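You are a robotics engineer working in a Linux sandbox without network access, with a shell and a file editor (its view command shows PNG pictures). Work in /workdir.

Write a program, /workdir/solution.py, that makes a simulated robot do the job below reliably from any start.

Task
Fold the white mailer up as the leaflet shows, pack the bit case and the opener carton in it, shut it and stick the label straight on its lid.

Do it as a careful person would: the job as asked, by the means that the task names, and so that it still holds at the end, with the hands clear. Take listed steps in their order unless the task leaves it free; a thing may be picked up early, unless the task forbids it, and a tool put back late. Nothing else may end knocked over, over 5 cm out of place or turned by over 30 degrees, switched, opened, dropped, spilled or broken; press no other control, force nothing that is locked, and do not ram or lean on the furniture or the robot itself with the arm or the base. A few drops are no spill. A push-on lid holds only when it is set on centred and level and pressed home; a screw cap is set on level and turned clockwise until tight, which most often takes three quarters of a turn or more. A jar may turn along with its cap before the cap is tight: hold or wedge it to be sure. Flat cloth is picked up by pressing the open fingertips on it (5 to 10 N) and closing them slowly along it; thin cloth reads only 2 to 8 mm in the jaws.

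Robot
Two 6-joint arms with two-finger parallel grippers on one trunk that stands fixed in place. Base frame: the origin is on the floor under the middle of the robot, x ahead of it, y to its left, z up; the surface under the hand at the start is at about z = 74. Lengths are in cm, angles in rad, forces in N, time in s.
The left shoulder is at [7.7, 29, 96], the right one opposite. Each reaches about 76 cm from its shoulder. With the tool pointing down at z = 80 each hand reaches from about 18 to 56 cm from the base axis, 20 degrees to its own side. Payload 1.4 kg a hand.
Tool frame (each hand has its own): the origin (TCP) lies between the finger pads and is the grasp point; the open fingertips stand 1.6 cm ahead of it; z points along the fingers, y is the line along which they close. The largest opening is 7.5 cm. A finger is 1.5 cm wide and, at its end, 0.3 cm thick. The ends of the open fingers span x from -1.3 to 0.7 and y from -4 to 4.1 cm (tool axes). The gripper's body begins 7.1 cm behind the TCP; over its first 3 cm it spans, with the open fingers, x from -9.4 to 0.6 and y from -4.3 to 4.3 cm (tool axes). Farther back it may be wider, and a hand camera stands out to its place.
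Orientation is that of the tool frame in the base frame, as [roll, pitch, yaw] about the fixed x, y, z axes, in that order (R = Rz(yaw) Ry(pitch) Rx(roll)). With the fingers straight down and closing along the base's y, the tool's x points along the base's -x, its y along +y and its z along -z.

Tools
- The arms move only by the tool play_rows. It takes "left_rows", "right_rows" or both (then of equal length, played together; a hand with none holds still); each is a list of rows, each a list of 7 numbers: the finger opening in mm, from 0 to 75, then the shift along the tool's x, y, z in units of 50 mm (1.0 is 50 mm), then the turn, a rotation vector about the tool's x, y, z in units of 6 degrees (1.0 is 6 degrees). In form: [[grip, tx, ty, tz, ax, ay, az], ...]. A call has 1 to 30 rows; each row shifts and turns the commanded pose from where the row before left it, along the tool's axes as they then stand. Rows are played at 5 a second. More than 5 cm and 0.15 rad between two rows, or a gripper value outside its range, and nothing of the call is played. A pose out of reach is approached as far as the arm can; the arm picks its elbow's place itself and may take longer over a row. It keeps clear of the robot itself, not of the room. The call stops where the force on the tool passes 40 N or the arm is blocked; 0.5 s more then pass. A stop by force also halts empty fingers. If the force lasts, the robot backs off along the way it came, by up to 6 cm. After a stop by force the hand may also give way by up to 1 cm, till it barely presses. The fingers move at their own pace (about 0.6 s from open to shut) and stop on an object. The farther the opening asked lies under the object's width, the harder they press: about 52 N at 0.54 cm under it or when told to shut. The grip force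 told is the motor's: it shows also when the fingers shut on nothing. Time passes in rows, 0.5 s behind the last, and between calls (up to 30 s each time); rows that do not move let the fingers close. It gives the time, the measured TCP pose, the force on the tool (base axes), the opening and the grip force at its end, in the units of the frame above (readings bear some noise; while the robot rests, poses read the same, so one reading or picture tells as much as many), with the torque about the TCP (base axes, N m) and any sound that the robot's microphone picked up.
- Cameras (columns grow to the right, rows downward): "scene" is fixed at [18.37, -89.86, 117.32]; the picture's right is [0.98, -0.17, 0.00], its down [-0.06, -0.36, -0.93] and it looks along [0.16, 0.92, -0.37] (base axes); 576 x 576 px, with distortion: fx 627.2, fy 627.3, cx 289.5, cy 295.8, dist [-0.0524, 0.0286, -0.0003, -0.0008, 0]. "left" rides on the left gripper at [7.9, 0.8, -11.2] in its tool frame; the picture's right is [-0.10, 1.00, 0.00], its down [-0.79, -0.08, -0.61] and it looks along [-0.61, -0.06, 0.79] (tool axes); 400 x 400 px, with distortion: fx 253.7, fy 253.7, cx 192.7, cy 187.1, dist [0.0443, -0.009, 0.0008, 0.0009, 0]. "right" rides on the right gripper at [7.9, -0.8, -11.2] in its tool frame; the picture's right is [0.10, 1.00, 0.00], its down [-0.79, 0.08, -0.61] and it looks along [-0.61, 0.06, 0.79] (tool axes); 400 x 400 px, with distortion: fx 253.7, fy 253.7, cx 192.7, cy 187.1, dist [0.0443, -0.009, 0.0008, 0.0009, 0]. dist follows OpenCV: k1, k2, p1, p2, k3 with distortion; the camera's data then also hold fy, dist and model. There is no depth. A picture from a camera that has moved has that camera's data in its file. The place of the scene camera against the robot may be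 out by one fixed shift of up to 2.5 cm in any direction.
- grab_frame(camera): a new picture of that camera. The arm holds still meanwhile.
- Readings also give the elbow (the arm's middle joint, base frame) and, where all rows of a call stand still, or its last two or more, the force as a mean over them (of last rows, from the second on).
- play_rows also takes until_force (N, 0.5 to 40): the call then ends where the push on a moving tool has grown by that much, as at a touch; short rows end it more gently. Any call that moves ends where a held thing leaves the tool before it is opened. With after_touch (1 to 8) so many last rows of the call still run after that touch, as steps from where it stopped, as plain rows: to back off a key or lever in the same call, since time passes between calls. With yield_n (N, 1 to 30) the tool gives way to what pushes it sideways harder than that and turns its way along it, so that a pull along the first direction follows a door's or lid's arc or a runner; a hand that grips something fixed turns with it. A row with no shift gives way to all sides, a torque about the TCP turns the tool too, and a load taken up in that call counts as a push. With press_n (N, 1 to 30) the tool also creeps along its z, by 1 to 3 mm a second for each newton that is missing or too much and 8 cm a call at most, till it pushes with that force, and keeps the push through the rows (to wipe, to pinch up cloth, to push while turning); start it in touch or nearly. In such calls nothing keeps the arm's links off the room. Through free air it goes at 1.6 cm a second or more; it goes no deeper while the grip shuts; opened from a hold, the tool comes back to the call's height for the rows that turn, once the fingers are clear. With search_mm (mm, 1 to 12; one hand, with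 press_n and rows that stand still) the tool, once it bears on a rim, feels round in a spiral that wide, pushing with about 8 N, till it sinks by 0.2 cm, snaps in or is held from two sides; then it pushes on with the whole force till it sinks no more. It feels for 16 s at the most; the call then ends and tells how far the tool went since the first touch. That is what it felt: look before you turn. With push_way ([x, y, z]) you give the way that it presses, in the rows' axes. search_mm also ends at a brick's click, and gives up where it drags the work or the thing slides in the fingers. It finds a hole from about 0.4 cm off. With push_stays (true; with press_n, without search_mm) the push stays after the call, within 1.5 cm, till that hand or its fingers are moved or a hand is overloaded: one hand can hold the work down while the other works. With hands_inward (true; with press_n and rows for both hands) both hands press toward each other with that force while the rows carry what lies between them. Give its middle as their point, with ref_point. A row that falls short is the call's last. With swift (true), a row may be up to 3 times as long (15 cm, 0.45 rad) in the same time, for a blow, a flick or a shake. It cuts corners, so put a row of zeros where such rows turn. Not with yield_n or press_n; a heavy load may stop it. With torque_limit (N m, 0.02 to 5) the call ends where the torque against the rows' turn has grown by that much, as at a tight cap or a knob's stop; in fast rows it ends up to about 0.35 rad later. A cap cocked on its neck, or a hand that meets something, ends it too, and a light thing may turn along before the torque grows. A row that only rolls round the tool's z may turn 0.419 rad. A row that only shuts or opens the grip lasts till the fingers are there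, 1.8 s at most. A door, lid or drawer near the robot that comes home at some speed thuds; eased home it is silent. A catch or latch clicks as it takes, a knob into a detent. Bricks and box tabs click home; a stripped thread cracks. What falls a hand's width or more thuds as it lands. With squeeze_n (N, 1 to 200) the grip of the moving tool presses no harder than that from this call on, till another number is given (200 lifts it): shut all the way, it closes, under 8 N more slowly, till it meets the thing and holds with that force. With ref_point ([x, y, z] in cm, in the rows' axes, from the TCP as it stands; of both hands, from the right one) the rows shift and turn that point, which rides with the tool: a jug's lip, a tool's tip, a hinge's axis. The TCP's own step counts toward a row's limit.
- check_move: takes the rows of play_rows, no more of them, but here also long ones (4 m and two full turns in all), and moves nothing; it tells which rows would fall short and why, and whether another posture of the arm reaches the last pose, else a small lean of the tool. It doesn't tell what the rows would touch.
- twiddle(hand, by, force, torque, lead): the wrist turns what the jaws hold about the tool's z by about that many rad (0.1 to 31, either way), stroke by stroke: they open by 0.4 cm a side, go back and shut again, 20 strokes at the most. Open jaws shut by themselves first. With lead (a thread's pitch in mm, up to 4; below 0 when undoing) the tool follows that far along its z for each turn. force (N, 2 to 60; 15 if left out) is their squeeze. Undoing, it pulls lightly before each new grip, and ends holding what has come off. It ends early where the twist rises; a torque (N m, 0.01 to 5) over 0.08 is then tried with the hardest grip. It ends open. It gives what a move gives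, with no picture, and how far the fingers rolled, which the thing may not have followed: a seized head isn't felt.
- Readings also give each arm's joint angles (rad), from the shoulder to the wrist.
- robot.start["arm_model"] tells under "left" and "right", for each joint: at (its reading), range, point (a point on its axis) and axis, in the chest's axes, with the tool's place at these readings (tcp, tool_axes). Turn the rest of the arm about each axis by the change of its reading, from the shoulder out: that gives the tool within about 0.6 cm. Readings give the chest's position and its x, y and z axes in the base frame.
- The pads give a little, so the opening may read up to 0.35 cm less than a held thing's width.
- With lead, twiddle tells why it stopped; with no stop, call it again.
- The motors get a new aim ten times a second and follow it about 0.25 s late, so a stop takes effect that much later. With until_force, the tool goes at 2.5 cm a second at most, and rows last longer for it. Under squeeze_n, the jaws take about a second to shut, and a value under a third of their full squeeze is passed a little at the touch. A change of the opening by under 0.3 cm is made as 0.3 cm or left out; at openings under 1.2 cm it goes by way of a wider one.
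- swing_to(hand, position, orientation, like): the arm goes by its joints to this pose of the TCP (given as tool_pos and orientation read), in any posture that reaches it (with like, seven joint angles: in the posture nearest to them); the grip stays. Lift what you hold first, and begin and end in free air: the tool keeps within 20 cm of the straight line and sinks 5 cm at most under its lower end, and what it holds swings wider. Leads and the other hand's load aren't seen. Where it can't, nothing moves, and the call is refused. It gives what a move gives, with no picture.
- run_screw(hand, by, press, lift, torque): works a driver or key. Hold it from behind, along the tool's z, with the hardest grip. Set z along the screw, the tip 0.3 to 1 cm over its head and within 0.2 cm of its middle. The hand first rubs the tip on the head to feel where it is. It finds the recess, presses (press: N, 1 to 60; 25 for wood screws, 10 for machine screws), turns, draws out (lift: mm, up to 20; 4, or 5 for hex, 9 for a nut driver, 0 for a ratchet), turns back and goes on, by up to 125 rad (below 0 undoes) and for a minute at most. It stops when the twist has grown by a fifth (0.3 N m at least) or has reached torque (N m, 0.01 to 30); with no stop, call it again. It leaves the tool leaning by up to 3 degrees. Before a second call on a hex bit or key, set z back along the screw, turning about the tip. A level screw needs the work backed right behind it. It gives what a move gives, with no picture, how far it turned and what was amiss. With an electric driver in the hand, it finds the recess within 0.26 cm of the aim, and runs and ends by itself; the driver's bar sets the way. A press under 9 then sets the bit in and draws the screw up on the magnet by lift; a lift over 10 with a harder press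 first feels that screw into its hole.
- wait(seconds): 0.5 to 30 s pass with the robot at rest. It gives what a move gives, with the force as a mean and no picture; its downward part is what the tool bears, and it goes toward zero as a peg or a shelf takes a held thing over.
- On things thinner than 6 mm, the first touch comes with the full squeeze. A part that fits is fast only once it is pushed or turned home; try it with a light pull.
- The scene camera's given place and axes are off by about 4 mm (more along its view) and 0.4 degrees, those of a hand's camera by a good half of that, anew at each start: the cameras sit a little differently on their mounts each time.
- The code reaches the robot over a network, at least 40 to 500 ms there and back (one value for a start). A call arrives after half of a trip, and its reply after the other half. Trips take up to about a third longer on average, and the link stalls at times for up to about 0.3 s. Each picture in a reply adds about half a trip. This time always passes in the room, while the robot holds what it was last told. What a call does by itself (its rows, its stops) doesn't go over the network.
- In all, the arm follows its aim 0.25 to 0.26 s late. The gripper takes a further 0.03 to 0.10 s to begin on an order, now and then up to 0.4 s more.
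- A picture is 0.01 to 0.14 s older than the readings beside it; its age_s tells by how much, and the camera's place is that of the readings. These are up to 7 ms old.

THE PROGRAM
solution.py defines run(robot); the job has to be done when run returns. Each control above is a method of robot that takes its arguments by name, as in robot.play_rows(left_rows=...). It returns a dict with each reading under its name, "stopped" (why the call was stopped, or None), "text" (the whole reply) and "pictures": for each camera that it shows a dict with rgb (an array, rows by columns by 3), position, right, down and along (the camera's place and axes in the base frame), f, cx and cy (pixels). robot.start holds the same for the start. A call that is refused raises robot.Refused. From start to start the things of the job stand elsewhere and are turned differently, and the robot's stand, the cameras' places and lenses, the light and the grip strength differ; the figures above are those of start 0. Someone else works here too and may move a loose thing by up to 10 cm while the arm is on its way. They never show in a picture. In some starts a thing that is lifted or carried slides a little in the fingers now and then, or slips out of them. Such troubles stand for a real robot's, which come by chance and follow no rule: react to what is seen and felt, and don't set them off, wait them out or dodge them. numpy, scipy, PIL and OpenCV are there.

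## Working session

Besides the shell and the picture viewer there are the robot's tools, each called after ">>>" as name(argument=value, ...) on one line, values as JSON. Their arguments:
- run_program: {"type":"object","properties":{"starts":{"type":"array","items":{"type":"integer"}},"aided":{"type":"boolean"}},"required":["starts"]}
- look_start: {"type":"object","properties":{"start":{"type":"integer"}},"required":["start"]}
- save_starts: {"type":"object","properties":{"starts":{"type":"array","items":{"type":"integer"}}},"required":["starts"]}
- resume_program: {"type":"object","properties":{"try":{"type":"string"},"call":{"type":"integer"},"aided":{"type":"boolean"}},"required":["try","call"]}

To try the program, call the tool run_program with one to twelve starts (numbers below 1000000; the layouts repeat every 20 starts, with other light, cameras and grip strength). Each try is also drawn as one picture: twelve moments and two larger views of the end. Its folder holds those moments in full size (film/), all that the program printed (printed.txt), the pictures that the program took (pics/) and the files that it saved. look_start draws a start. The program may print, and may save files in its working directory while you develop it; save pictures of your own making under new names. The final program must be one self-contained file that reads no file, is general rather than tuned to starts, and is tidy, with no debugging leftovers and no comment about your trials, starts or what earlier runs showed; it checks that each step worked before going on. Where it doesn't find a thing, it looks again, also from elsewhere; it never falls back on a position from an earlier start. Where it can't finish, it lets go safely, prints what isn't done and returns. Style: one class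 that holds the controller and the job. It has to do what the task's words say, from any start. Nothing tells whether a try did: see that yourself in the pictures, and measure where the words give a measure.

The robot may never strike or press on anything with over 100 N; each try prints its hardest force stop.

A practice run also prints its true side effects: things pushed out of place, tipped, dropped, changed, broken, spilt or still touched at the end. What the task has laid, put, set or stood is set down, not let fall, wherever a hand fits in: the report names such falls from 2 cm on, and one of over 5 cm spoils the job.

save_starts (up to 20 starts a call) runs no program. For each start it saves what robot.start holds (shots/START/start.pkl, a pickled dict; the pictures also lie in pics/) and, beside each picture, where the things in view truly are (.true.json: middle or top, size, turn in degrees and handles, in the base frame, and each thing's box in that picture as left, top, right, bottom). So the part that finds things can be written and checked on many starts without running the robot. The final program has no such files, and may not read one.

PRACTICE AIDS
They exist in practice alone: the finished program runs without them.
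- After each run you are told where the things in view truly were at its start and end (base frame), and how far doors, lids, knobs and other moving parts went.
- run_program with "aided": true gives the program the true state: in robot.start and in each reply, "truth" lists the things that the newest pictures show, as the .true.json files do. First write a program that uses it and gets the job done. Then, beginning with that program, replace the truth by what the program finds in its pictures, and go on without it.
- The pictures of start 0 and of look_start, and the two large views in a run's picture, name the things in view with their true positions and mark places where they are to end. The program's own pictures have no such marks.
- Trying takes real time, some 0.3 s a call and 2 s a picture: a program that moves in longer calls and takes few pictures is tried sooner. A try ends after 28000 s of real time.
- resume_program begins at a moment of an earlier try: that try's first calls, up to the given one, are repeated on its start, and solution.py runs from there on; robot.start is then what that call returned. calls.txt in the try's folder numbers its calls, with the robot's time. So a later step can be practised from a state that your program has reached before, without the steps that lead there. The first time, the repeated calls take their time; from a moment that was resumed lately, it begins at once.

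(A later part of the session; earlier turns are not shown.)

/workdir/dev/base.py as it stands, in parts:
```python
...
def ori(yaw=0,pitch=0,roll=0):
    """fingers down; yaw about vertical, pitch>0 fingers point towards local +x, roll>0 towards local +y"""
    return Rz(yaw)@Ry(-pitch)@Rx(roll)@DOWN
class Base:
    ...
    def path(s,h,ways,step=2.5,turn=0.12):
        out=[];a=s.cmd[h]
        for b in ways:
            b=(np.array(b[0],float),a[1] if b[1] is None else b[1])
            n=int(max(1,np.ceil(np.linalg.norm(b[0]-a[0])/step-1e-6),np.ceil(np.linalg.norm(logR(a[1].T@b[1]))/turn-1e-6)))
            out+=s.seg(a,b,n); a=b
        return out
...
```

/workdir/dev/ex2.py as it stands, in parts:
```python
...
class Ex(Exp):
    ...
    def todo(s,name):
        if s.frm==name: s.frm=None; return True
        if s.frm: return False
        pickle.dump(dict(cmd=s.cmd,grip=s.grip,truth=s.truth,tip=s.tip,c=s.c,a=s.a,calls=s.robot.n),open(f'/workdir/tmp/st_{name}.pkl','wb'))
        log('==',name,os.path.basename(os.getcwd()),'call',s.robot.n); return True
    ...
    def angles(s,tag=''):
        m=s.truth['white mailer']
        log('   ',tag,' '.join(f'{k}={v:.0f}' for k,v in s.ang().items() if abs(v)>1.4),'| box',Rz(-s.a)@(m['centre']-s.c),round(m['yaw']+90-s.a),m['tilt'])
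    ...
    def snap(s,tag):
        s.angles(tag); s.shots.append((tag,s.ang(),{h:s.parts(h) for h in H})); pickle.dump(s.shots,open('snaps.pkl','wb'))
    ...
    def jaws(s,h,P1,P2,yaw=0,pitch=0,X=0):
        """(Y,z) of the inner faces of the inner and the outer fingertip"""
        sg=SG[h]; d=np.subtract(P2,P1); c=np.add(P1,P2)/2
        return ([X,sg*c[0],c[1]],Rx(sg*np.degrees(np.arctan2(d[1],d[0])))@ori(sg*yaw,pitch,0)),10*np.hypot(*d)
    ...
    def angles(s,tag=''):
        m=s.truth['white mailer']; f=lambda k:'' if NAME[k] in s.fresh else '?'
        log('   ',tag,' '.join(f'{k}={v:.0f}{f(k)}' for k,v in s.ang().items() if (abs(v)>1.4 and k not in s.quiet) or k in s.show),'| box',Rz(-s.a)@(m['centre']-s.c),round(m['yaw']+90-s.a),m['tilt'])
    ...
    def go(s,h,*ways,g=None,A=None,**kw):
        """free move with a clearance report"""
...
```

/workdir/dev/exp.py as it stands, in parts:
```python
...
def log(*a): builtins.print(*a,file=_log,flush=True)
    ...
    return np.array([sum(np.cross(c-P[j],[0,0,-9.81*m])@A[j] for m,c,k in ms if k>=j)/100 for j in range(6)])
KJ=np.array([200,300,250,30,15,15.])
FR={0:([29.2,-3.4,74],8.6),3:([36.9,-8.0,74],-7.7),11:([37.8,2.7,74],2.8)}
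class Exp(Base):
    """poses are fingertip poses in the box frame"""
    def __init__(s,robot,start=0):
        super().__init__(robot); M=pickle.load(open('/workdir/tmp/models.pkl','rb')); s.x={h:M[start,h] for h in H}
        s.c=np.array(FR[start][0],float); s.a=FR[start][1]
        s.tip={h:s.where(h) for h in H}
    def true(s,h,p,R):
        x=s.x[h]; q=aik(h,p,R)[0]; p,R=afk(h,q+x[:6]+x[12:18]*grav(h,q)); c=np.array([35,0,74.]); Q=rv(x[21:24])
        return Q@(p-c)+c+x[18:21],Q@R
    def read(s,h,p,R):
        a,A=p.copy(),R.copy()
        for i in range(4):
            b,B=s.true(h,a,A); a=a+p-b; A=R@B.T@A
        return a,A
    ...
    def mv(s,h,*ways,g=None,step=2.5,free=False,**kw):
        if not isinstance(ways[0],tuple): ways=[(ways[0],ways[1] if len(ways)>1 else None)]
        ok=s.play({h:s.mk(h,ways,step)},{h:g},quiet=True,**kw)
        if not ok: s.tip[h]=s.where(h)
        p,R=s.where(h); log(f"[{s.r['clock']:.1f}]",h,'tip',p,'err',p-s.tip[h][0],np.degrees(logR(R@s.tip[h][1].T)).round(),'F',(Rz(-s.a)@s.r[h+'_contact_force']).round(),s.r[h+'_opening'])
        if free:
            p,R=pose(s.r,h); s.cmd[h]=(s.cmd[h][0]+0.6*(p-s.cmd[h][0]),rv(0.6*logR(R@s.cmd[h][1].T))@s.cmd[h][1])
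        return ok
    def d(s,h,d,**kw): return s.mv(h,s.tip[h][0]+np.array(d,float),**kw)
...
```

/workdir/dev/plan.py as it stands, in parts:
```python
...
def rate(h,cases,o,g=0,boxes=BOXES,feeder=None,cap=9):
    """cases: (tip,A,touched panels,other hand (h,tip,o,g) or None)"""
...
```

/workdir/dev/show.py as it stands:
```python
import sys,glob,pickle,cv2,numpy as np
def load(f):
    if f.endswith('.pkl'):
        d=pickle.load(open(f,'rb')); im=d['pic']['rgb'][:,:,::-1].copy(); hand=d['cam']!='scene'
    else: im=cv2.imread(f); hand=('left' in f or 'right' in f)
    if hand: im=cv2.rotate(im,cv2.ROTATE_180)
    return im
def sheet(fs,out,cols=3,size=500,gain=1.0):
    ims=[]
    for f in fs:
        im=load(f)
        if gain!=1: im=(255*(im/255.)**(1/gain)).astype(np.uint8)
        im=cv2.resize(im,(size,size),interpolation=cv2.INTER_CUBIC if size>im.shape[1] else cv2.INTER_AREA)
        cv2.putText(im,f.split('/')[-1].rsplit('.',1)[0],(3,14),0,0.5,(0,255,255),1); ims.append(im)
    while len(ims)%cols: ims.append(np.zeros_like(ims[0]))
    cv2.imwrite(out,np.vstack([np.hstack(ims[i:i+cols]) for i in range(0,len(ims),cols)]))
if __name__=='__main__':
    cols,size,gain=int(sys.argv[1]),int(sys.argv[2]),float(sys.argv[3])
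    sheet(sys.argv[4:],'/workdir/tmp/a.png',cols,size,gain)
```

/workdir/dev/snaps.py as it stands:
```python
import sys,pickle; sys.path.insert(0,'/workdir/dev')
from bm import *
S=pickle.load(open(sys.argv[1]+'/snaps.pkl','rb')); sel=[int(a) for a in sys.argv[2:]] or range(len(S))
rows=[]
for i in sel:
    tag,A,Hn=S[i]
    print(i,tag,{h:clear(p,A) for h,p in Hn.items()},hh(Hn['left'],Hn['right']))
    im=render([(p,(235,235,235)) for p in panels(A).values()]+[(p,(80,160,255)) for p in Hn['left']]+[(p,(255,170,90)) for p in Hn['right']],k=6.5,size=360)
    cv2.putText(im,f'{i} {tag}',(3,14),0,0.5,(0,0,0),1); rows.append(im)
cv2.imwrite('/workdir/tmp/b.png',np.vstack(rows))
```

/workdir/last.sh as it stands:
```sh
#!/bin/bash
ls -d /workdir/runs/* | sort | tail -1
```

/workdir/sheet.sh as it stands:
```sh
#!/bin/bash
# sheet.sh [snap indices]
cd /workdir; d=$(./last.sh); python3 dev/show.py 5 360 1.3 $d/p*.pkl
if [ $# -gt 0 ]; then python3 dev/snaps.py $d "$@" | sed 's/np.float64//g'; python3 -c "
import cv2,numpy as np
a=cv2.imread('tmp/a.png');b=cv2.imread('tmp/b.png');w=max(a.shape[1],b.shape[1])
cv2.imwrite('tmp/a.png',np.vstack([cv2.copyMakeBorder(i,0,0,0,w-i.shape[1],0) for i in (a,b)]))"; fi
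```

View /workdir/tmp/a.png

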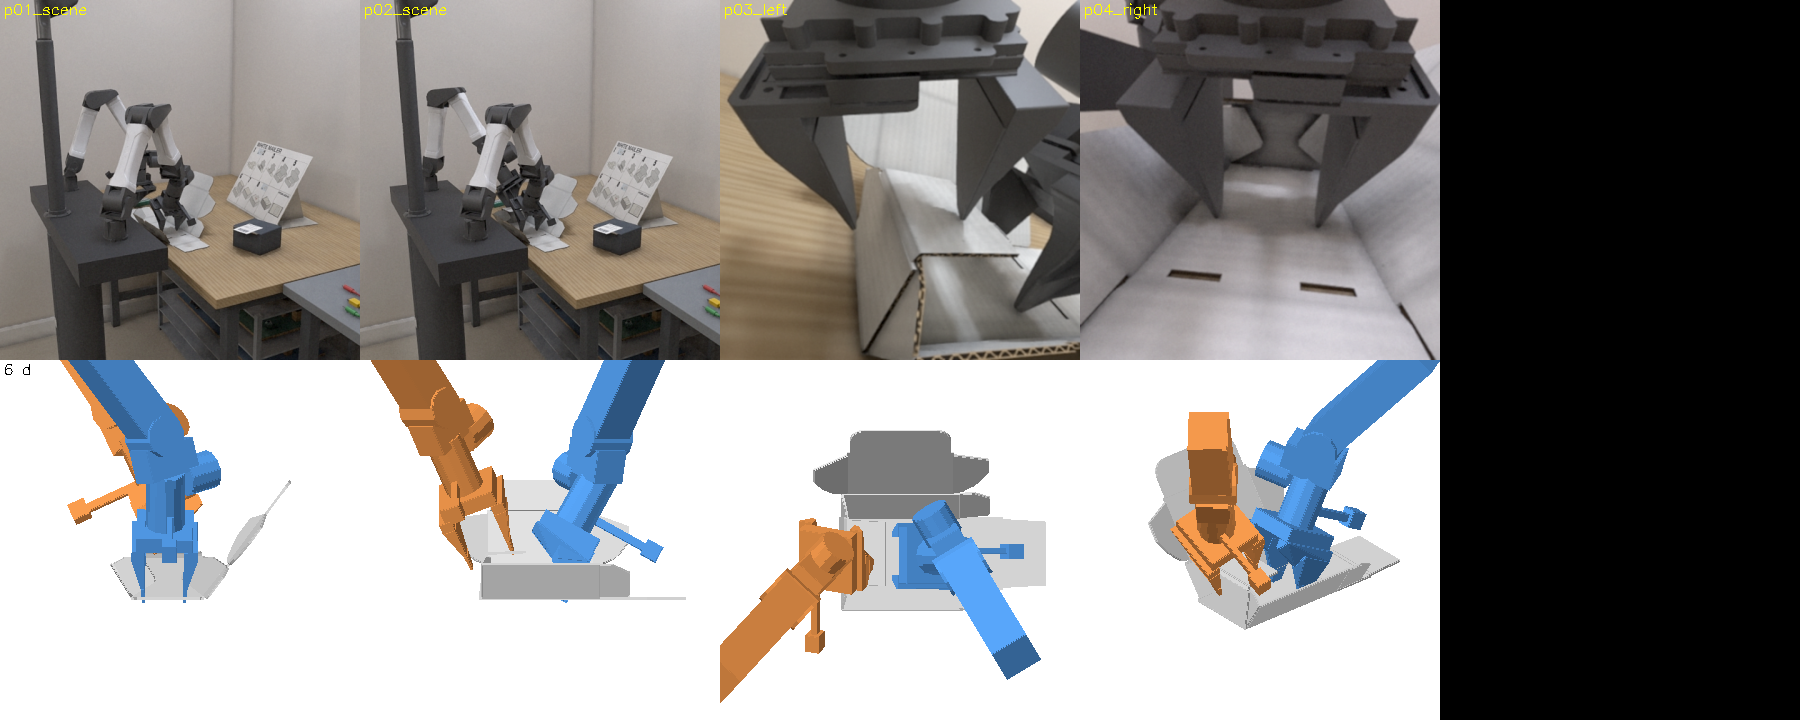

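```bash
cd /workdir; cat > solution.py <<'E'
import sys; sys.path.insert(0,'/workdir/dev')
from ex2 import *
rad=np.radians
def run(robot):
    b=Ex(robot,11,'roll'); L,R=H; b.show=('Ltop','Linner','Louter'); b.quiet=('Lwing','Rwing','Rbear')
    if b.todo('roll'):
        for P1,P2 in (((4.0,5.8),(9.8,4.3)),((4.6,4.2),(9.7,3.5)),((5.8,2.8),(9.6,2.6)),((7.3,2.2),(9.5,2.2)),((8.0,2.2),(9.4,2.2))):
            w,g=b.jaws(L,P1,P2,pitch=25,X=-1); b.mv(L,w,g=g,step=0.5); b.snap('r')
        b.pic(R)
        b.d(L,[0,0,0],g=0); b.snap('shut'); log(b.r['text'][-300:]); b.pic(R); b.pic(L)
        b.d(L,[0,0,0],g=35); b.snap('open'); b.d(L,[0,0,8]);  b.snap('up'); b.pic(L); b.pic(R); b.pic('scene')
    b.todo('rside')
E
```

```text
(no output)
```

>>> resume_program(try="034_start11", call=77, aided=true)

```text
start 11: the program ran to its end; ended at 179 s after 14 calls; force stops 2, the hardest at 47 N; side effects: swap box left inner is still touched; picture: runs/035_start11/film.png
truly, at the start (base frame, cm): white mailer middle [37.8, 2.7, 74.1], turned -87.0 degrees; bit case middle [37.4, 34.9, 74.9], turned -164.0 degrees; white mailer inside top [38.2, 2.7, 74.3], turned -87.0 degrees; opener carton middle [54.1, 35.6, 74.9], turned -175.0 degrees; label middle [50.2, -30.5, 81.5], turned -74.0 degrees; white mailer left inner wall middle [36.9, 22.1, 74.1], turned to 0.0 degrees (shut 90.0, open 0.0); white mailer left wall top middle [37.0, 18.6, 74.1], turned to 0.0 degrees (shut 90.0, open 0.0); white mailer left outer wall middle [37.2, 15.1, 74.1], turned to -0.0 degrees (shut 90.0, open 0.0); white mailer left front ear middle [28.8, 13.6, 74.1], turned to -0.0 degrees (shut 90.0, open 0.0); white mailer left back ear middle [45.6, 14.4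, 74.1], turned to 0.0 degrees (shut 90.0, open 0.0); white mailer left lid wing middle [54.2, 14.0, 74.1], turned to 0.0 degrees (shut 90.0, open 0.0); white mailer front wall middle [29.3, 2.3, 74.1], turned to 0.0 degrees (shut 90.0, open 0.0); white mailer back wall middle [46.3, 3.1, 74.1], turned to -0.0 degrees (shut 90.0, open 0.0); label feeder middle [54.3, -29.3, 77.7], turned -74.0 degrees; white mailer right inner wall middle [38.7, -16.7, 74.1], turned to 0.0 degrees (shut 90.0, open 0.0); white mailer lid middle [54.7, 3.5, 74.1], turned to -0.0 degrees (shut 90.0, open 0.0)
truly, at the end (base frame, cm): white mailer middle [33.6, -0.7, 74.1], turned -83.0 degrees; bit case middle [37.4, 34.9, 74.9], turned -164.0 degrees; white mailer inside top [34.0, -0.7, 74.3], turned -83.0 degrees; opener carton middle [54.1, 35.6, 74.9], turned -175.0 degrees; label middle [50.2, -30.5, 81.5], turned -74.0 degrees; white mailer left inner wall middle [32.6, 8.0, 81.5], turned to 84.9 degrees (shut 90.0, open 0.0); white mailer left wall top middle [32.3, 10.9, 80.4], turned to 11.8 degrees (shut 90.0, open 0.0); white mailer left front ear middle [27.5, 8.2, 77.9], turned to 76.4 degrees (shut 90.0, open 0.0); white mailer left outer wall middle [32.4, 9.7, 77.1], turned to 68.4 degrees (shut 90.0, open 0.0); white mailer front wall middle [26.6, -1.5, 76.8], turned to 58.1 degrees (shut 90.0, open 0.0); white mailer back wall middle [40.7, 0.1, 76.8], turned to 56.1 degrees (shut 90.0, open 0.0); white mailer left back ear middle [37.6, 9.4, 77.9], turned to 75.8 degrees (shut 90.0, open 0.0); white mailer right outer wall middle [35.1, -13.1, 74.2], turned to 0.2 degrees (shut 90.0, open 0.0); white mailer right front ear middle [28.1, -12.8, 76.7], turned to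 1.4 degrees (shut 90.0, open 0.0); white mailer right back ear middle [42.2, -11.1, 76.5], turned to -6.4 degrees (shut 90.0, open 0.0); white mailer right wall top middle [35.5, -16.6, 74.2], turned to 0.1 degrees (shut 90.0, open 0.0)
truly, parts that move: white mailer left inner wall turns from 90 (shut) to 0 (open) degrees: 0 at the start, -0.1 to 112.5 on the way, 84.9 at the end; white mailer left wall top turns from 90 (shut) to 0 (open) degrees: 0 at the start, -0.2 to 21.5 on the way, 11.8 at the end; white mailer left outer wall turns from 90 (shut) to 0 (open) degrees: -0 at the start, -0 to 97.7 on the way, 68.4 at the end; white mailer left front ear turns from 90 (shut) to 0 (open) degrees: -0 at the start, -0 to 104.2 on the way, 76.4 at the end; white mailer left back ear turns from 90 (shut) to 0 (open) degrees: 0 at the start, 0 to 102.4 on the way, 75.8 at the end; white mailer left lid wing turns from 90 (shut) to 0 (open) degrees: 0 at the start, 0 to 0 on the way, 0 at the end; white mailer front wall turns from 90 (shut) to 0 (open) degrees: 0 at the start, 0 to 60.2 on the way, 58.1 at the end; white mailer back wall turns from 90 (shut) to 0 (open) degrees: -0 at the start, -0 to 57.4 on the way, 56.1 at the end
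```

```bash
cd /workdir; cat $(./last.sh)/log.txt; ./sheet.sh 5
```

```text
[166.5] left tip [-0.89  6.68  5.16] err [ 0.11 -0.22  0.11] [-1. -0. -0.] F [-2.  2.  2.] 6.0
    r front=58 back=52 Lfear=102 Lbear=100 Louter=96 Ltop=17 Linner=80 | box [0.  0.  0.1] 0 0
[167.8] left tip [-0.78  6.81  4.12] err [ 0.22 -0.34  0.27] [-1. -0. -0.] F [-2.  3.  6.] 5.11
    r front=58 back=52 Lfear=92 Lbear=92 Louter=91 Ltop=15 Linner=103 | box [0.  0.  0.1] 0 0
[169.7] left tip [-0.91  7.45  3.43] err [ 0.09 -0.25  0.73] [-1.  0.  0.] F [-6.  8. 26.] 4.21
    r front=58 back=53 Lfear=89 Lbear=89 Louter=89 Ltop=17 Linner=110 | box [0.  0.  0.1] 0 0
[171.1] left cmd [31.    8.11 77.85] err [ 0.43 -0.81  1.55] rot [-2.5 -0.4  0.5] F [-6.6, 6.7, 16.3] open 4.05 ['stopped in row 2 (left hand): the force on the tool passed its limit at 42 N (the readings are from after the ']
[171.1] left tip [-0.68  7.48  3.73] err [0. 0. 0.] [0. 0. 0.] F [-6.  7. 16.] 4.05
    r front=58 back=54 Lfear=89 Lbear=89 Louter=89 Ltop=18 Linner=111 | box [ 0.1  -0.01  0.1 ] 0 0
[172.7] left cmd [30.97  8.41 77.84] err [ 0.44 -0.95  1.56] rot [-2.5 -0.7  0.6] F [-5.2, 5.4, 16.8] open 3.84 ['stopped in row 4 (left hand): the force on the tool passed its limit at 47 N (the readings are from after the ']
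[172.7] left tip [-0.68  7.64  3.74] err [0. 0. 0.] [0. 0. 0.] F [-5.  6. 17.] 3.84
    r front=58 back=54 Lfear=89 Lbear=89 Louter=89 Ltop=20 Linner=112 | box [ 0.1  -0.01  0.1 ] 0 0
[173.9] left tip [-0.69  7.71  3.73] err [-0.01  0.06 -0.01] [0. 0. 0.] F [-4.  5. 16.] 3.63
    shut front=58 back=55 Lfear=89 Lbear=89 Louter=89 Ltop=21 Linner=112 | box [ 0.1  -0.01  0.1 ] 0 0
angles: [0.656, 0.555, 0.0, 2.091, 0.175, 1.133, -0.913]
right_elbow: [18.62, -20.29, 118.4]
left joints allow a turn about the tool's z of: [3.142, -1.222]
chest position: [-0.02, 0.01, 96.0]
chest axes: [[1.0, 0.0, 0.0003], [0.0, 1.0, 0.0], [-0.0003, 0.0, 1.0]]
stops so far: 2, the hardest at 47 N
[176.8] left tip [-0.52  7.64  3.96] err [ 0.15 -0.01  0.22] [ 0. -0.  1.] F [-2.  2.  2.] 3.66
    open front=58 back=56 Lfear=89 Lbear=89 Louter=89 Ltop=21 Linner=112 | box [ 0.1  -0.01  0.1 ] 0 0
[178.1] left cmd [31.48  7.54 87.5 ] err [-0.26  0.19 -3.69] rot [0.8 0.3 0.1] F [0.4, 1.5, -1.7] open 3.52 ['stopped in row 3 (left hand): the held thing left the tool; the commanded pose is now the measured one']
[178.1] left tip [-0.89  7.92  8.08] err [0. 0. 0.] [0. 0. 0.] F [ 1.  1. -2.] 3.52
    up front=58 back=56 Lfear=76 Lbear=76 Louter=68 Ltop=12 Linner=85 | box [-0.04 -0.4   0.1 ] 1 0
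== rside 035_start11 call 91
5 shut {'left': {'Lfear': ('tip', (0.4)), 'Louter': ('tip', (0.0)), 'Ltop': ('mid', (0.1)), 'Linner': ('tip', (-0.3))}, 'right': {'base': ('tip', (-0.2))}} ((2.1), 'body', 'fin')
```

View /workdir/tmp/a.png

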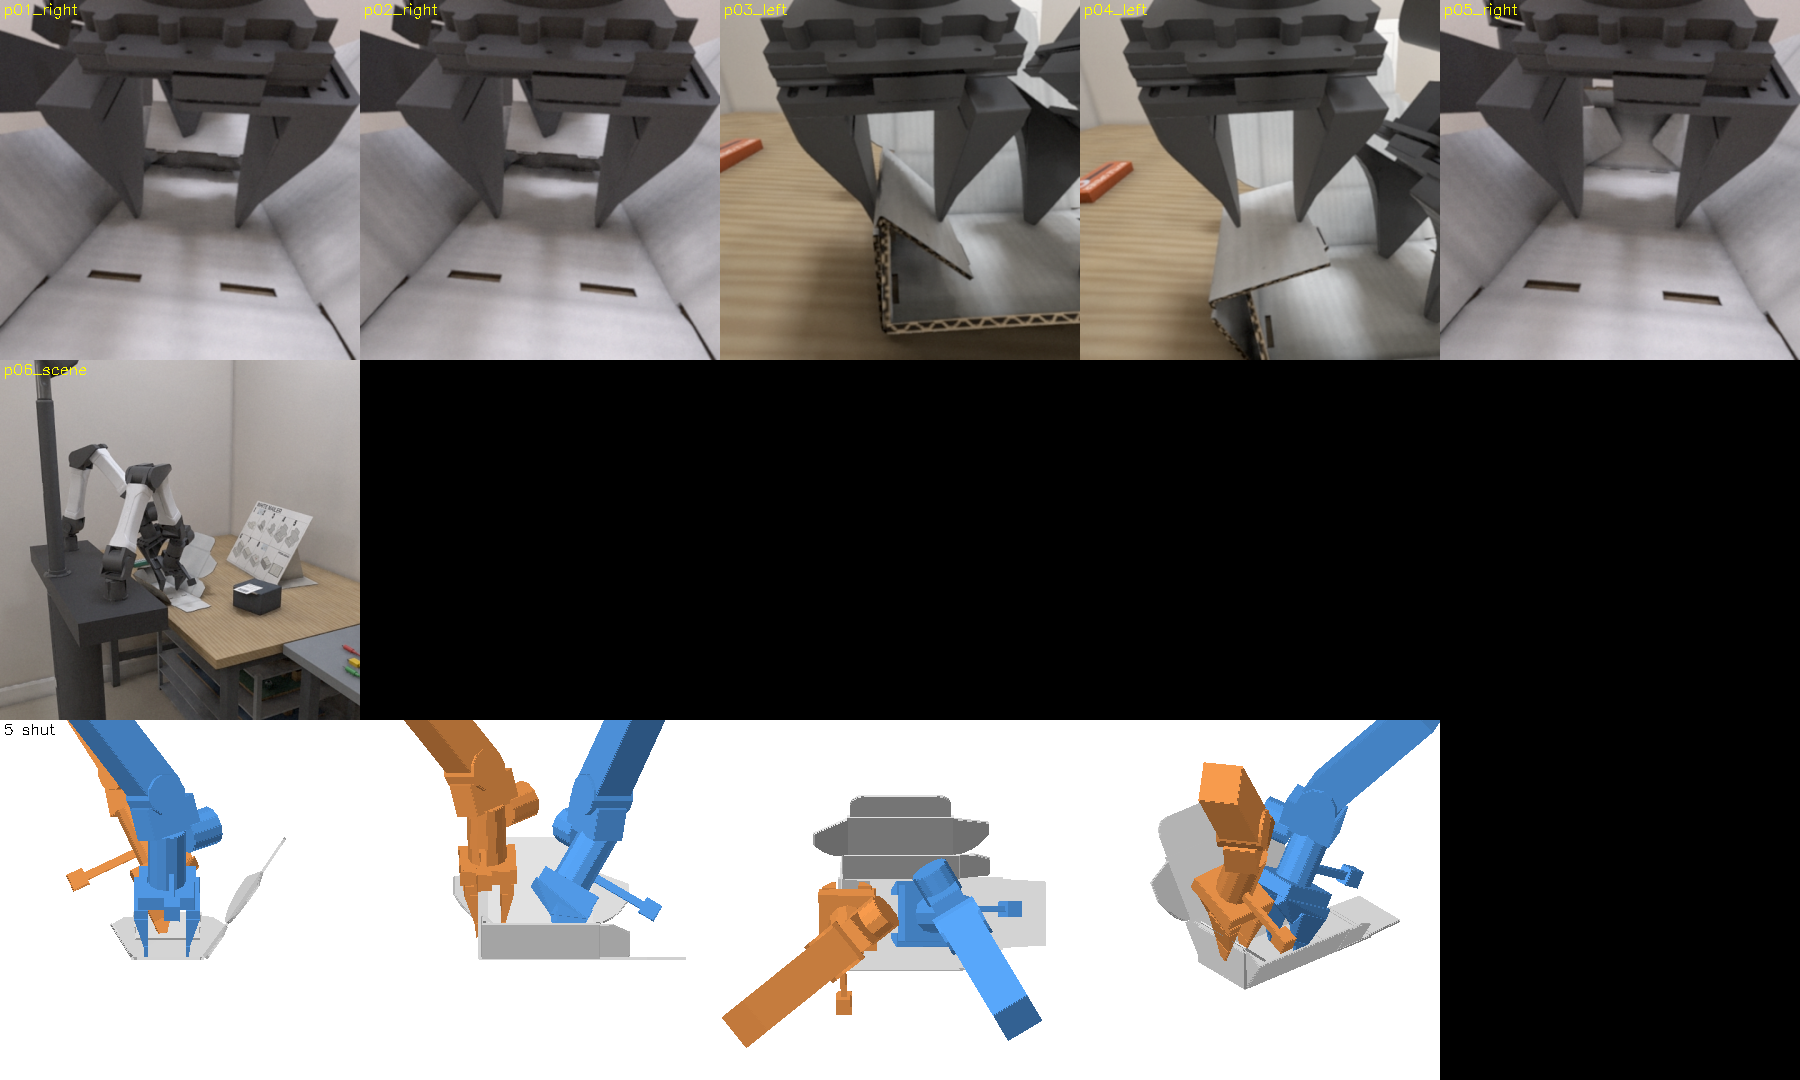

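```bash
cd /workdir; cat > solution.py <<'E'
import sys; sys.path.insert(0,'/workdir/dev')
from ex2 import *
rad=np.radians
def run(robot):
    b=Ex(robot,11,'back'); L,R=H; b.show=('front',); b.quiet=('Lwing','Rwing','Rbear')
    if b.todo('back'):
        o=ori(60,30,0)
        b.go(R,([3,-10,12],o),([3.5,-5,2],o),g=0); b.mv(R,([3.8,-5,0.4],o),([3.8,-5,0.4],o,[0,0,-26]),step=0.7)
        o=ori(-90,30,15)
        arc=lambda a,r=4.6:([-5.4-r*np.cos(rad(a))-0.5*np.sin(rad(a)),5,0.13+r*np.sin(rad(a))-0.5*np.cos(rad(a))],o)
        b.go(L,([-10.5,5,9],o),arc(40),g=0)
        for top in (135,135,135,150,165,178):
            b.mv(L,*[arc(a) for a in np.linspace(50,top,10)],step=1.5); b.angles(f'cmd {top}')
            b.mv(L,*[arc(a) for a in np.linspace(top,45,6)],step=2.5); b.angles('   rel')
E
```

```text
(no output)
```

>>> resume_program(try="028_start11", call=41, aided=true)

```text
start 11: the program ran to its end; ended at 121 s after 15 calls; force stops 0; side effects: none; picture: runs/036_start11/film.png
truly, at the start (base frame, cm): white mailer middle [37.8, 2.7, 74.1], turned -87.0 degrees; bit case middle [37.4, 34.9, 74.9], turned -164.0 degrees; white mailer inside top [38.2, 2.7, 74.3], turned -87.0 degrees; opener carton middle [54.1, 35.6, 74.9], turned -175.0 degrees; label middle [50.2, -30.5, 81.5], turned -74.0 degrees; white mailer left inner wall middle [36.9, 22.1, 74.1], turned to 0.0 degrees (shut 90.0, open 0.0); white mailer left wall top middle [37.0, 18.6, 74.1], turned to 0.0 degrees (shut 90.0, open 0.0); white mailer left outer wall middle [37.2, 15.1, 74.1], turned to -0.0 degrees (shut 90.0, open 0.0); white mailer left front ear middle [28.8, 13.6, 74.1], turned to -0.0 degrees (shut 90.0, open 0.0); white mailer left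 back ear middle [45.6, 14.4, 74.1], turned to 0.0 degrees (shut 90.0, open 0.0); white mailer left lid wing middle [54.2, 14.0, 74.1], turned to 0.0 degrees (shut 90.0, open 0.0); white mailer front wall middle [29.3, 2.3, 74.1], turned to 0.0 degrees (shut 90.0, open 0.0); white mailer back wall middle [46.3, 3.1, 74.1], turned to -0.0 degrees (shut 90.0, open 0.0); label feeder middle [54.3, -29.3, 77.7], turned -74.0 degrees; white mailer right inner wall middle [38.7, -16.7, 74.1], turned to 0.0 degrees (shut 90.0, open 0.0); white mailer lid middle [54.7, 3.5, 74.1], turned to -0.0 degrees (shut 90.0, open 0.0)
truly, at the end (base frame, cm): white mailer middle [41.5, -0.6, 74.2], turned -98.0 degrees; bit case middle [37.4, 34.9, 74.9], turned -164.0 degrees; white mailer inside top [41.8, -0.7, 74.3], turned -98.0 degrees; opener carton middle [54.1, 35.6, 74.9], turned -175.0 degrees; label middle [50.2, -30.5, 81.5], turned -74.0 degrees; white mailer front wall middle [34.9, 0.3, 77.0], turned to 66.1 degrees (shut 90.0, open 0.0); white mailer right front ear middle [33.3, -11.0, 76.9], turned to 0.0 degrees (shut 90.0, open 0.0); white mailer left front ear middle [36.5, 11.6, 76.9], turned to 0.0 degrees (shut 90.0, open 0.0); white mailer right outer wall middle [39.7, -13.0, 74.2], turned to 0.0 degrees (shut 90.0, open 0.0); white mailer right wall top middle [39.2, -16.5, 74.2], turned to 0.0 degrees (shut 90.0, open 0.0); white mailer right back ear middle [47.5, -13.0, 76.0], turned to 0.0 degrees (shut 90.0, open 0.0); white mailer right inner wall middle [38.7, -19.9, 74.2], turned to 0.0 degrees (shut 90.0, open 0.0); white mailer right lid wing middle [54.4, -13.1, 81.1], turned to 0.1 degrees (shut 90.0, open 0.0); white mailer back wall middle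 [49.3, -1.8, 76.1], turned to 37.2 degrees (shut 90.0, open 0.0); white mailer left outer wall middle [43.2, 11.7, 74.2], turned to 0.0 degrees (shut 90.0, open 0.0); white mailer lid middle [55.9, -2.7, 81.1], turned to 0.0 degrees (shut 90.0, open 0.0)
truly, parts that move: white mailer left inner wall turns from 90 (shut) to 0 (open) degrees: 0 at the start, 0 to 0 on the way, 0 at the end; white mailer left wall top turns from 90 (shut) to 0 (open) degrees: 0 at the start, 0 to 0 on the way, 0 at the end; white mailer left outer wall turns from 90 (shut) to 0 (open) degrees: -0 at the start, -0 to 0.1 on the way, 0 at the end; white mailer left front ear turns from 90 (shut) to 0 (open) degrees: -0 at the start, -0 to -0 on the way, 0 at the end; white mailer left back ear turns from 90 (shut) to 0 (open) degrees: 0 at the start, 0 to 0 on the way, 0 at the end; white mailer left lid wing turns from 90 (shut) to 0 (open) degrees: 0 at the start, 0 to 0 on the way, 0 at the end; white mailer front wall turns from 90 (shut) to 0 (open) degrees: 0 at the start, 0 to 66.7 on the way, 66.1 at the end; white mailer back wall turns from 90 (shut) to 0 (open) degrees: -0 at the start, -0 to 37.9 on the way, 37.2 at the end
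```

```bash
cd /workdir; cat $(./last.sh)/log.txt
```

```text
[88.9] right cmd [38.11 -5.09 77.95] err [ 0.7  -6.43 10.66] rot [-0.5  3.5 -6.4] F [3.3, 1.3, 0.2] open 0.0 ['right hand out of reach, approached as far as the arm can: row 10 (row 10: the arm would meet the other arm; s']
[88.9] right tip [  3.8  -11.26  12.7 ] err [0. 0. 0.] [0. 0. 0.] F [3. 1. 0.] 0.0
[90.0] right cmd [35.79 -7.61 73.94] err [ 3.06 -3.84 14.57] rot [ 5.3 -2.3 -5.6] F [1.8, 0.4, 0.9] open 0.0 ['right hand out of reach, approached as far as the arm can: row 1 (row 1: the arm would meet the other arm; sho']
[90.0] right tip [  3.85 -11.19  12.6 ] err [0. 0. 0.] [0. 0. 0.] F [2. 0. 1.] 0.0
[92.6] left tip [-8.94  4.8   2.49] err [ 0.31 -0.2  -0.21] [-0. -0. -0.] F [-1. -0.  2.] 0.0
[95.4] left tip [-2.55  5.21  3.5 ] err [-0.05  0.21 -0.24] [ 0. -0. -0.] F [-3.  1.  2.] 0.0
    cmd 135 front=66 back=38? | box [ 4.88 -0.77  0.2 ] -8 0
[97.3] left tip [-8.92  5.01  2.81] err [ 0.08  0.01 -0.22] [-0. -0. -1.] F [0. 1. 2.] 0.0
       rel front=66 back=38 | box [ 4.88 -0.77  0.1 ] -8 0
[100.1] left tip [-2.48  5.15  3.37] err [ 0.02  0.15 -0.37] [ 0.  0. -0.] F [-3.  1.  1.] 0.0
    cmd 135 front=66 back=38? | box [ 4.88 -0.77  0.2 ] -8 0
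[102.0] left tip [-8.93  4.98  2.75] err [ 0.08 -0.02 -0.28] [-0. -0. -1.] F [0. 1. 1.] 0.0
       rel front=66 back=38 | box [ 4.88 -0.77  0.1 ] -8 0
[104.8] left tip [-2.5   5.24  3.48] err [-0.    0.24 -0.26] [0. 0. 0.] F [-2.  2.  2.] 0.0
    cmd 135 front=66 back=38? | box [ 4.88 -0.77  0.1 ] -8 0
[106.8] left tip [-8.92  5.05  2.8 ] err [ 0.09  0.05 -0.23] [-0.  0. -1.] F [0. 1. 2.] 0.0
       rel front=66 back=38 | box [ 4.88 -0.77  0.1 ] -8 0
[109.5] left tip [-1.78  5.07  2.54] err [-0.12  0.07 -0.32] [ 0.  0. -0.] F [-2.  2.  2.] 0.0
    cmd 150 front=66 back=38? | box [ 5.47 -0.89  0.2 ] -9 0
[111.5] left tip [-9.12  4.96  2.9 ] err [-0.11 -0.04 -0.13] [-0.  0. -1.] F [1. 0. 2.] 0.0
       rel front=66 back=37 | box [ 5.47 -0.89  0.1 ] -9 0
[114.2] left tip [-1.13  5.11  1.52] err [-0.04  0.11 -0.28] [ 0.  0. -0.] F [-1.  0.  2.] 0.0
    cmd 165 front=67 back=37? | box [ 6.07 -0.91  0.2 ] -10 0
[116.2] left tip [-9.06  4.95  2.87] err [-0.05 -0.05 -0.16] [-0.  0. -1.] F [1. 0. 2.] 0.0
       rel front=66 back=37 | box [ 6.07 -0.91  0.1 ] -10 0
[118.9] left tip [-0.9   5.15  0.52] err [-0.08  0.15 -0.27] [0. 0. 0.] F [-3. -0.  2.] 0.0
    cmd 178 front=66 back=37? | box [ 6.37 -0.92  0.1 ] -10 0
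[120.9] left tip [-9.01  4.94  2.88] err [-0.   -0.06 -0.15] [-0.  0. -1.] F [1. 0. 1.] 0.0
       rel front=66 back=37 | box [ 6.47 -0.93  0.2 ] -10 0
```

```bash
cd /workdir; python3 - <<'E'
s=open('dev/exp.py').read()
s=s.replace("        if free:\n","        if not ok and not s.lenient: raise SystemExit\n        if free:\n").replace("class Exp(Base):\n",'class Exp(Base):\n    lenient=False\n')
s=s.replace("raise SystemExit","raise Halt()").replace("KJ=np.array","class Halt(Exception): pass\nKJ=np.array")
open('dev/exp.py','w').write(s)
s=open('solution.py').read()
s=s.replace("        o=ori(60,30,0)\n","        b.go(L,([-10.5,8,11],ori(-90,30,15)))\n        o=ori(60,30,0)\n").replace(",5,0.13+r",",6,0.13+r")
open('solution.py','w').write(s)
E
```

```text
(no output)
```

>>> resume_program(try="028_start11", call=41, aided=true)

```text
start 11: the program crashed; ended at 118 s after 13 calls; force stops 1, the hardest at 44 N; side effects: swap box is still touched; swap box front is still touched; picture: runs/037_start11/film.png
truly, at the start (base frame, cm): white mailer middle [37.8, 2.7, 74.1], turned -87.0 degrees; bit case middle [37.4, 34.9, 74.9], turned -164.0 degrees; white mailer inside top [38.2, 2.7, 74.3], turned -87.0 degrees; opener carton middle [54.1, 35.6, 74.9], turned -175.0 degrees; label middle [50.2, -30.5, 81.5], turned -74.0 degrees; white mailer left inner wall middle [36.9, 22.1, 74.1], turned to 0.0 degrees (shut 90.0, open 0.0); white mailer left wall top middle [37.0, 18.6, 74.1], turned to 0.0 degrees (shut 90.0, open 0.0); white mailer left outer wall middle [37.2, 15.1, 74.1], turned to -0.0 degrees (shut 90.0, open 0.0); white mailer left front ear middle [28.8, 13.6, 74.1], turned to -0.0 degrees (shut 90.0, open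 0.0); white mailer left back ear middle [45.6, 14.4, 74.1], turned to 0.0 degrees (shut 90.0, open 0.0); white mailer left lid wing middle [54.2, 14.0, 74.1], turned to 0.0 degrees (shut 90.0, open 0.0); white mailer front wall middle [29.3, 2.3, 74.1], turned to 0.0 degrees (shut 90.0, open 0.0); white mailer back wall middle [46.3, 3.1, 74.1], turned to -0.0 degrees (shut 90.0, open 0.0); label feeder middle [54.3, -29.3, 77.7], turned -74.0 degrees; white mailer right inner wall middle [38.7, -16.7, 74.1], turned to 0.0 degrees (shut 90.0, open 0.0); white mailer lid middle [54.7, 3.5, 74.1], turned to -0.0 degrees (shut 90.0, open 0.0)
truly, at the end (base frame, cm): white mailer middle [35.6, 0.0, 74.1], turned -90.0 degrees; bit case middle [37.4, 34.9, 74.9], turned -164.0 degrees; white mailer inside top [36.0, 0.1, 74.3], turned -90.0 degrees; opener carton middle [54.1, 35.6, 74.9], turned -175.0 degrees; label middle [50.2, -30.5, 81.5], turned -74.0 degrees; white mailer left front ear middle [32.1, 11.3, 76.5], turned to -13.8 degrees (shut 90.0, open 0.0); white mailer front wall middle [32.6, 0.0, 76.1], turned to 140.3 degrees (shut 90.0, open 0.0); white mailer back wall middle [43.5, 0.1, 76.1], turned to 37.7 degrees (shut 90.0, open 0.0); white mailer right back ear middle [43.4, -11.3, 76.0], turned to 0.0 degrees (shut 90.0, open 0.0); white mailer right outer wall middle [35.7, -12.5, 74.2], turned to 0.0 degrees (shut 90.0, open 0.0); white mailer left outer wall middle [35.5, 12.5, 74.2], turned to 0.0 degrees (shut 90.0, open 0.0); white mailer right front ear middle [32.2, -11.3, 76.5], turned to -13.8 degrees (shut 90.0, open 0.0); white mailer left wall top middle [35.5, 16.0, 74.2], turned to -0.0 degrees (shut 90.0, open 0.0); white mailer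 right wall top middle [35.7, -15.9, 74.2], turned to 0.0 degrees (shut 90.0, open 0.0); white mailer left back ear middle [43.3, 11.5, 76.0], turned to 0.0 degrees (shut 90.0, open 0.0); white mailer right lid wing middle [50.2, -10.4, 81.2], turned to 0.1 degrees (shut 90.0, open 0.0)
truly, parts that move: white mailer left inner wall turns from 90 (shut) to 0 (open) degrees: 0 at the start, 0 to 0 on the way, -0 at the end; white mailer left wall top turns from 90 (shut) to 0 (open) degrees: 0 at the start, 0 to 0 on the way, -0 at the end; white mailer left outer wall turns from 90 (shut) to 0 (open) degrees: -0 at the start, -0 to 0.1 on the way, 0 at the end; white mailer left front ear turns from 90 (shut) to 0 (open) degrees: -0 at the start, -14 to -0 on the way, -13.8 at the end; white mailer left back ear turns from 90 (shut) to 0 (open) degrees: 0 at the start, 0 to 0 on the way, 0 at the end; white mailer left lid wing turns from 90 (shut) to 0 (open) degrees: 0 at the start, 0 to 0 on the way, 0 at the end; white mailer front wall turns from 90 (shut) to 0 (open) degrees: 0 at the start, 0 to 140.4 on the way, 140.3 at the end; white mailer back wall turns from 90 (shut) to 0 (open) degrees: -0 at the start, -0 to 37.9 on the way, 37.7 at the end
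Traceback (most recent call last):
  File "solution.py", line 14, in run
    b.mv(L,*[arc(a) for a in np.linspace(50,top,10)],step=1.5); b.angles(f'cmd {top}')
    ~~~~^^^^^^^^^^^^^^^^^^^^^^^^^^^^^^^^^^^^^^^^^^^^^^^^^^^^^^
  File "/workdir/dev/exp.py", line 52, in mv
    if not ok and not s.lenient: raise Halt()
                                 ^^^^^^^^^^^^
exp.Halt
```

```bash
cd /workdir; cat $(./last.sh)/log.txt
```

```text
[88.1] left tip [-10.18   7.91  10.54] err [ 0.32 -0.09 -0.46] [ 0. -0. -1.] F [ 2. -2. -2.] 4.03
[92.0] right tip [ 3.32 -5.3   2.15] err [-0.18 -0.3   0.15] [0. 0. 0.] F [ 0. -1.  2.] 0.0
[94.6] right tip [ 3.11 -5.42 -0.21] err [-0.69 -0.42 -0.61] [-1.  1. -0.] F [-2. -2. 27.] 0.0
[96.5] left tip [-9.24  6.    2.67] err [ 0.01 -0.   -0.03] [-0. -0.  0.] F [-1. -1.  3.] 0.0
[99.2] left tip [-3.23  5.9   3.45] err [-0.73 -0.1  -0.29] [-0.  2. -0.] F [-5.  2.  3.] 0.0
    cmd 135 front=124 back=38 | box [0.  0.  0.1] 0 0
[101.2] left tip [-8.83  5.98  2.84] err [ 0.18 -0.02 -0.19] [-0.  0. -1.] F [-0. -1.  2.] 0.0
       rel front=68 back=38 | box [0.  0.  0.1] 0 0
[103.9] left tip [-3.31  5.92  3.41] err [-0.81 -0.08 -0.33] [-0.  2. -0.] F [-6.  2.  2.] 0.0
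    cmd 135 front=123 back=38 | box [0.  0.  0.1] 0 0
[105.9] left tip [-9.    5.78  3.12] err [ 0.01 -0.22  0.09] [-0.  0. -1.] F [1. 1. 3.] 0.0
       rel front=69 back=38 | box [0.  0.  0.1] 0 0
[108.6] left tip [-3.38  5.97  3.41] err [-0.88 -0.03 -0.33] [-0.  2. -0.] F [-6.  2.  3.] 0.0
    cmd 135 front=122 back=38 | box [0.  0.  0.1] 0 0
[110.6] left tip [-9.02  5.8   3.02] err [-0.02 -0.2  -0.01] [-0.  0. -1.] F [1. 1. 3.] 0.0
       rel front=70 back=38 | box [0.  0.  0.1] 0 0
[113.3] left tip [-2.52  5.89  2.64] err [-0.86 -0.11 -0.22] [-1.  2. -0.] F [-7.  4. 13.] 0.0
    cmd 150 front=139 back=38 Lfear=-6 Rfear=-6 | box [0.  0.  0.1] 0 0
[115.3] left tip [-8.88  5.81  2.92] err [ 0.12 -0.19 -0.1 ] [-0.  0. -1.] F [0. 1. 2.] 0.0
       rel front=75 back=38 | box [0.  0.  0.1] 0 0
[118.3] left cmd [33.17  7.08 77.23] err [-1.   -0.34  0.64] rot [-1.2  2.4  0.2] F [-1.3, 1.0, 7.5] open 0.0 ['stopped in row 10 (left hand): the force on the tool passed its limit at 44 N (the readings are from after the']
[118.3] left tip [-2.15  5.66  2.4 ] err [0. 0. 0.] [0. 0. 0.] F [-1.  1.  8.] 0.0
```

```bash
cd /workdir; python3 - <<'E'
s=open('solution.py').read()
s=s.replace("for top in (135,135,135,150,165,178):","for top,w in ((145,0),(145,5),(145,30),(145,60),(145,0)):").replace("b.angles(f'cmd {top}')","b.angles(f'cmd {top}')\n            for i in range(0,w,30): b.upd(b.robot.wait(seconds=min(w,30))); b.angles(f'wait {w}')")
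s+="        b.upd(b.robot.wait(seconds=30)); b.angles('later')\n"
open('solution.py','w').write(s)
E
```

```text
(no output)
```

>>> resume_program(try="028_start11", call=41, aided=true)

```text
start 11: the program ran to its end; ended at 249 s after 19 calls; force stops 0; side effects: swap box is still touched; picture: runs/038_start11/film.png
truly, at the start (base frame, cm): white mailer middle [37.8, 2.7, 74.1], turned -87.0 degrees; bit case middle [37.4, 34.9, 74.9], turned -164.0 degrees; white mailer inside top [38.2, 2.7, 74.3], turned -87.0 degrees; opener carton middle [54.1, 35.6, 74.9], turned -175.0 degrees; label middle [50.2, -30.5, 81.5], turned -74.0 degrees; white mailer left inner wall middle [36.9, 22.1, 74.1], turned to 0.0 degrees (shut 90.0, open 0.0); white mailer left wall top middle [37.0, 18.6, 74.1], turned to 0.0 degrees (shut 90.0, open 0.0); white mailer left outer wall middle [37.2, 15.1, 74.1], turned to -0.0 degrees (shut 90.0, open 0.0); white mailer left front ear middle [28.8, 13.6, 74.1], turned to -0.0 degrees (shut 90.0, open 0.0); white mailer left back ear middle [45.6, 14.4, 74.1], turned to 0.0 degrees (shut 90.0, open 0.0); white mailer left lid wing middle [54.2, 14.0, 74.1], turned to 0.0 degrees (shut 90.0, open 0.0); white mailer front wall middle [29.3, 2.3, 74.1], turned to 0.0 degrees (shut 90.0, open 0.0); white mailer back wall middle [46.3, 3.1, 74.1], turned to -0.0 degrees (shut 90.0, open 0.0); label feeder middle [54.3, -29.3, 77.7], turned -74.0 degrees; white mailer right inner wall middle [38.7, -16.7, 74.1], turned to 0.0 degrees (shut 90.0, open 0.0); white mailer lid middle [54.7, 3.5, 74.1], turned to -0.0 degrees (shut 90.0, open 0.0)
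truly, at the end (base frame, cm): white mailer middle [35.2, 0.2, 74.1], turned -88.0 degrees; bit case middle [37.4, 34.9, 74.9], turned -164.0 degrees; white mailer inside top [35.6, 0.2, 74.3], turned -88.0 degrees; opener carton middle [54.1, 35.6, 74.9], turned -175.0 degrees; label middle [50.2, -30.5, 81.5], turned -74.0 degrees; white mailer left front ear middle [28.8, 11.3, 77.1], turned to -1.4 degrees (shut 90.0, open 0.0); white mailer right back ear middle [43.4, -10.9, 76.0], turned to 0.0 degrees (shut 90.0, open 0.0); white mailer right outer wall middle [35.6, -12.3, 74.2], turned to 0.0 degrees (shut 90.0, open 0.0); white mailer back wall middle [43.1, 0.5, 76.1], turned to 37.8 degrees (shut 90.0, open 0.0); white mailer front wall middle [29.3, 0.0, 77.2], turned to 80.4 degrees (shut 90.0, open 0.0); white mailer right front ear middle [29.6, -11.4, 77.1], turned to -1.4 degrees (shut 90.0, open 0.0); white mailer right wall top middle [35.8, -15.8, 74.2], turned to -0.0 degrees (shut 90.0, open 0.0); white mailer left outer wall middle [34.7, 12.7, 74.2], turned to 0.0 degrees (shut 90.0, open 0.0); white mailer right lid wing middle [50.1, -9.8, 81.3], turned to 0.1 degrees (shut 90.0, open 0.0); white mailer right inner wall middle [35.9, -19.2, 74.2], turned to -0.0 degrees (shut 90.0, open 0.0); white mailer left wall top middle [34.6, 16.2, 74.2], turned to -0.0 degrees (shut 90.0, open 0.0)
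truly, parts that move: white mailer left inner wall turns from 90 (shut) to 0 (open) degrees: 0 at the start, 0 to 0 on the way, -0 at the end; white mailer left wall top turns from 90 (shut) to 0 (open) degrees: 0 at the start, 0 to 0 on the way, -0 at the end; white mailer left outer wall turns from 90 (shut) to 0 (open) degrees: -0 at the start, -0 to 0.1 on the way, 0 at the end; white mailer left front ear turns from 90 (shut) to 0 (open) degrees: -0 at the start, -1.6 to -0 on the way, -1.4 at the end; white mailer left back ear turns from 90 (shut) to 0 (open) degrees: 0 at the start, 0 to 0 on the way, 0 at the end; white mailer left lid wing turns from 90 (shut) to 0 (open) degrees: 0 at the start, 0 to 0 on the way, 0 at the end; white mailer front wall turns from 90 (shut) to 0 (open) degrees: 0 at the start, 0 to 135.2 on the way, 80.4 at the end; white mailer back wall turns from 90 (shut) to 0 (open) degrees: -0 at the start, -0 to 37.9 on the way, 37.8 at the end
```

```bash
cd /workdir; grep front= $(./last.sh)/log.txt
```

```text
    cmd 145 front=135 back=38 | box [0.  0.  0.1] 0 0
       rel front=71 back=38 | box [0.  0.  0.1] 0 0
    cmd 145 front=134 back=38 | box [0.  0.  0.1] 0 0
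    wait 5 front=134 back=38 | box [0.  0.  0.1] 0 0
       rel front=79 back=38 | box [0.  0.  0.1] 0 0
    cmd 145 front=135 back=38 | box [ 0.1 -0.   0.1] 0 0
    wait 30 front=135 back=38 Lfear=-2 Rfear=-2 | box [ 0.1 -0.   0.1] 0 0
       rel front=80 back=38 | box [ 0.1 -0.   0.1] 0 0
    cmd 145 front=135 back=38 | box [ 0.1 -0.   0.1] 0 0
    wait 60 front=135 back=38 | box [0.1 0.1 0.1] 0 0
    wait 60 front=135 back=38 | box [0.2  0.09 0.1 ] 0 0
       rel front=80 back=38 | box [0.2  0.09 0.1 ] 0 0
    cmd 145 front=134 back=38 | box [0.2  0.09 0.1 ] 0 0
       rel front=80 back=38 | box [0.2  0.09 0.1 ] 0 0
    later front=80 back=38 | box [0.2  0.09 0.1 ] 0 0
```

```bash
cd /workdir; cat > tmp/q.py <<'E'
import sys; sys.path.insert(0,'/workdir/dev')
from plan import *
rad=np.radians
for xc in (32,35):
  for yc in (-10,0,6):
    out=[]
    for p in (0,10,20,30,40):
      r=[]
      for th in (50,90,120,139):
        o=Ry(th-90)@ori(-90,p,0); tip=np.array([-5.4,3,0.13])+3.0*np.array([-np.cos(rad(th)),0,np.sin(rad(th))])
        r.append(rate(L,[(tip,dict(front=th,back=38,Lwing=15),('front',),None)],o,boxes=[(xc,yc,0)]))
      m=min(r); out.append(f'{p}:{m[0]:.1f} {m[1]}@{r.index(m)}')
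    print(xc,yc,out)
E
python3 tmp/q.py
```

```text
32 -10 ['0:-7.6 reach@3', '10:-5.2 reach@3', '20:-2.7 reach@3', '30:-2.1 plate@0', '40:-2.0 plate@0']
32 0 ['0:-3.3 reach@3', '10:-1.7 plate@0', '20:-2.1 plate@0', '30:-2.1 plate@0', '40:-2.0 plate@0']
32 6 ['0:-1.0 plate@0', '10:-1.7 plate@0', '20:-2.1 plate@0', '30:-2.1 plate@0', '40:-1.3 box-j5@3']
35 -10 ['0:-9.5 reach@3', '10:-7.2 reach@3', '20:-4.7 reach@3', '30:-0.2 box-j5@3', '40:0.1 plate@0']
35 0 ['0:-4.8 reach@3', '10:-3.6 reach@3', '20:-0.5 reach@3', '30:-0.7 box-j5@3', '40:-1.0 box-j5@3']
35 6 ['0:-2.8 reach@3', '10:-1.2 reach@3', '20:-0.9 box-j5@3', '30:-0.8 box-j5@3', '40:-1.4 box-j5@3']
```

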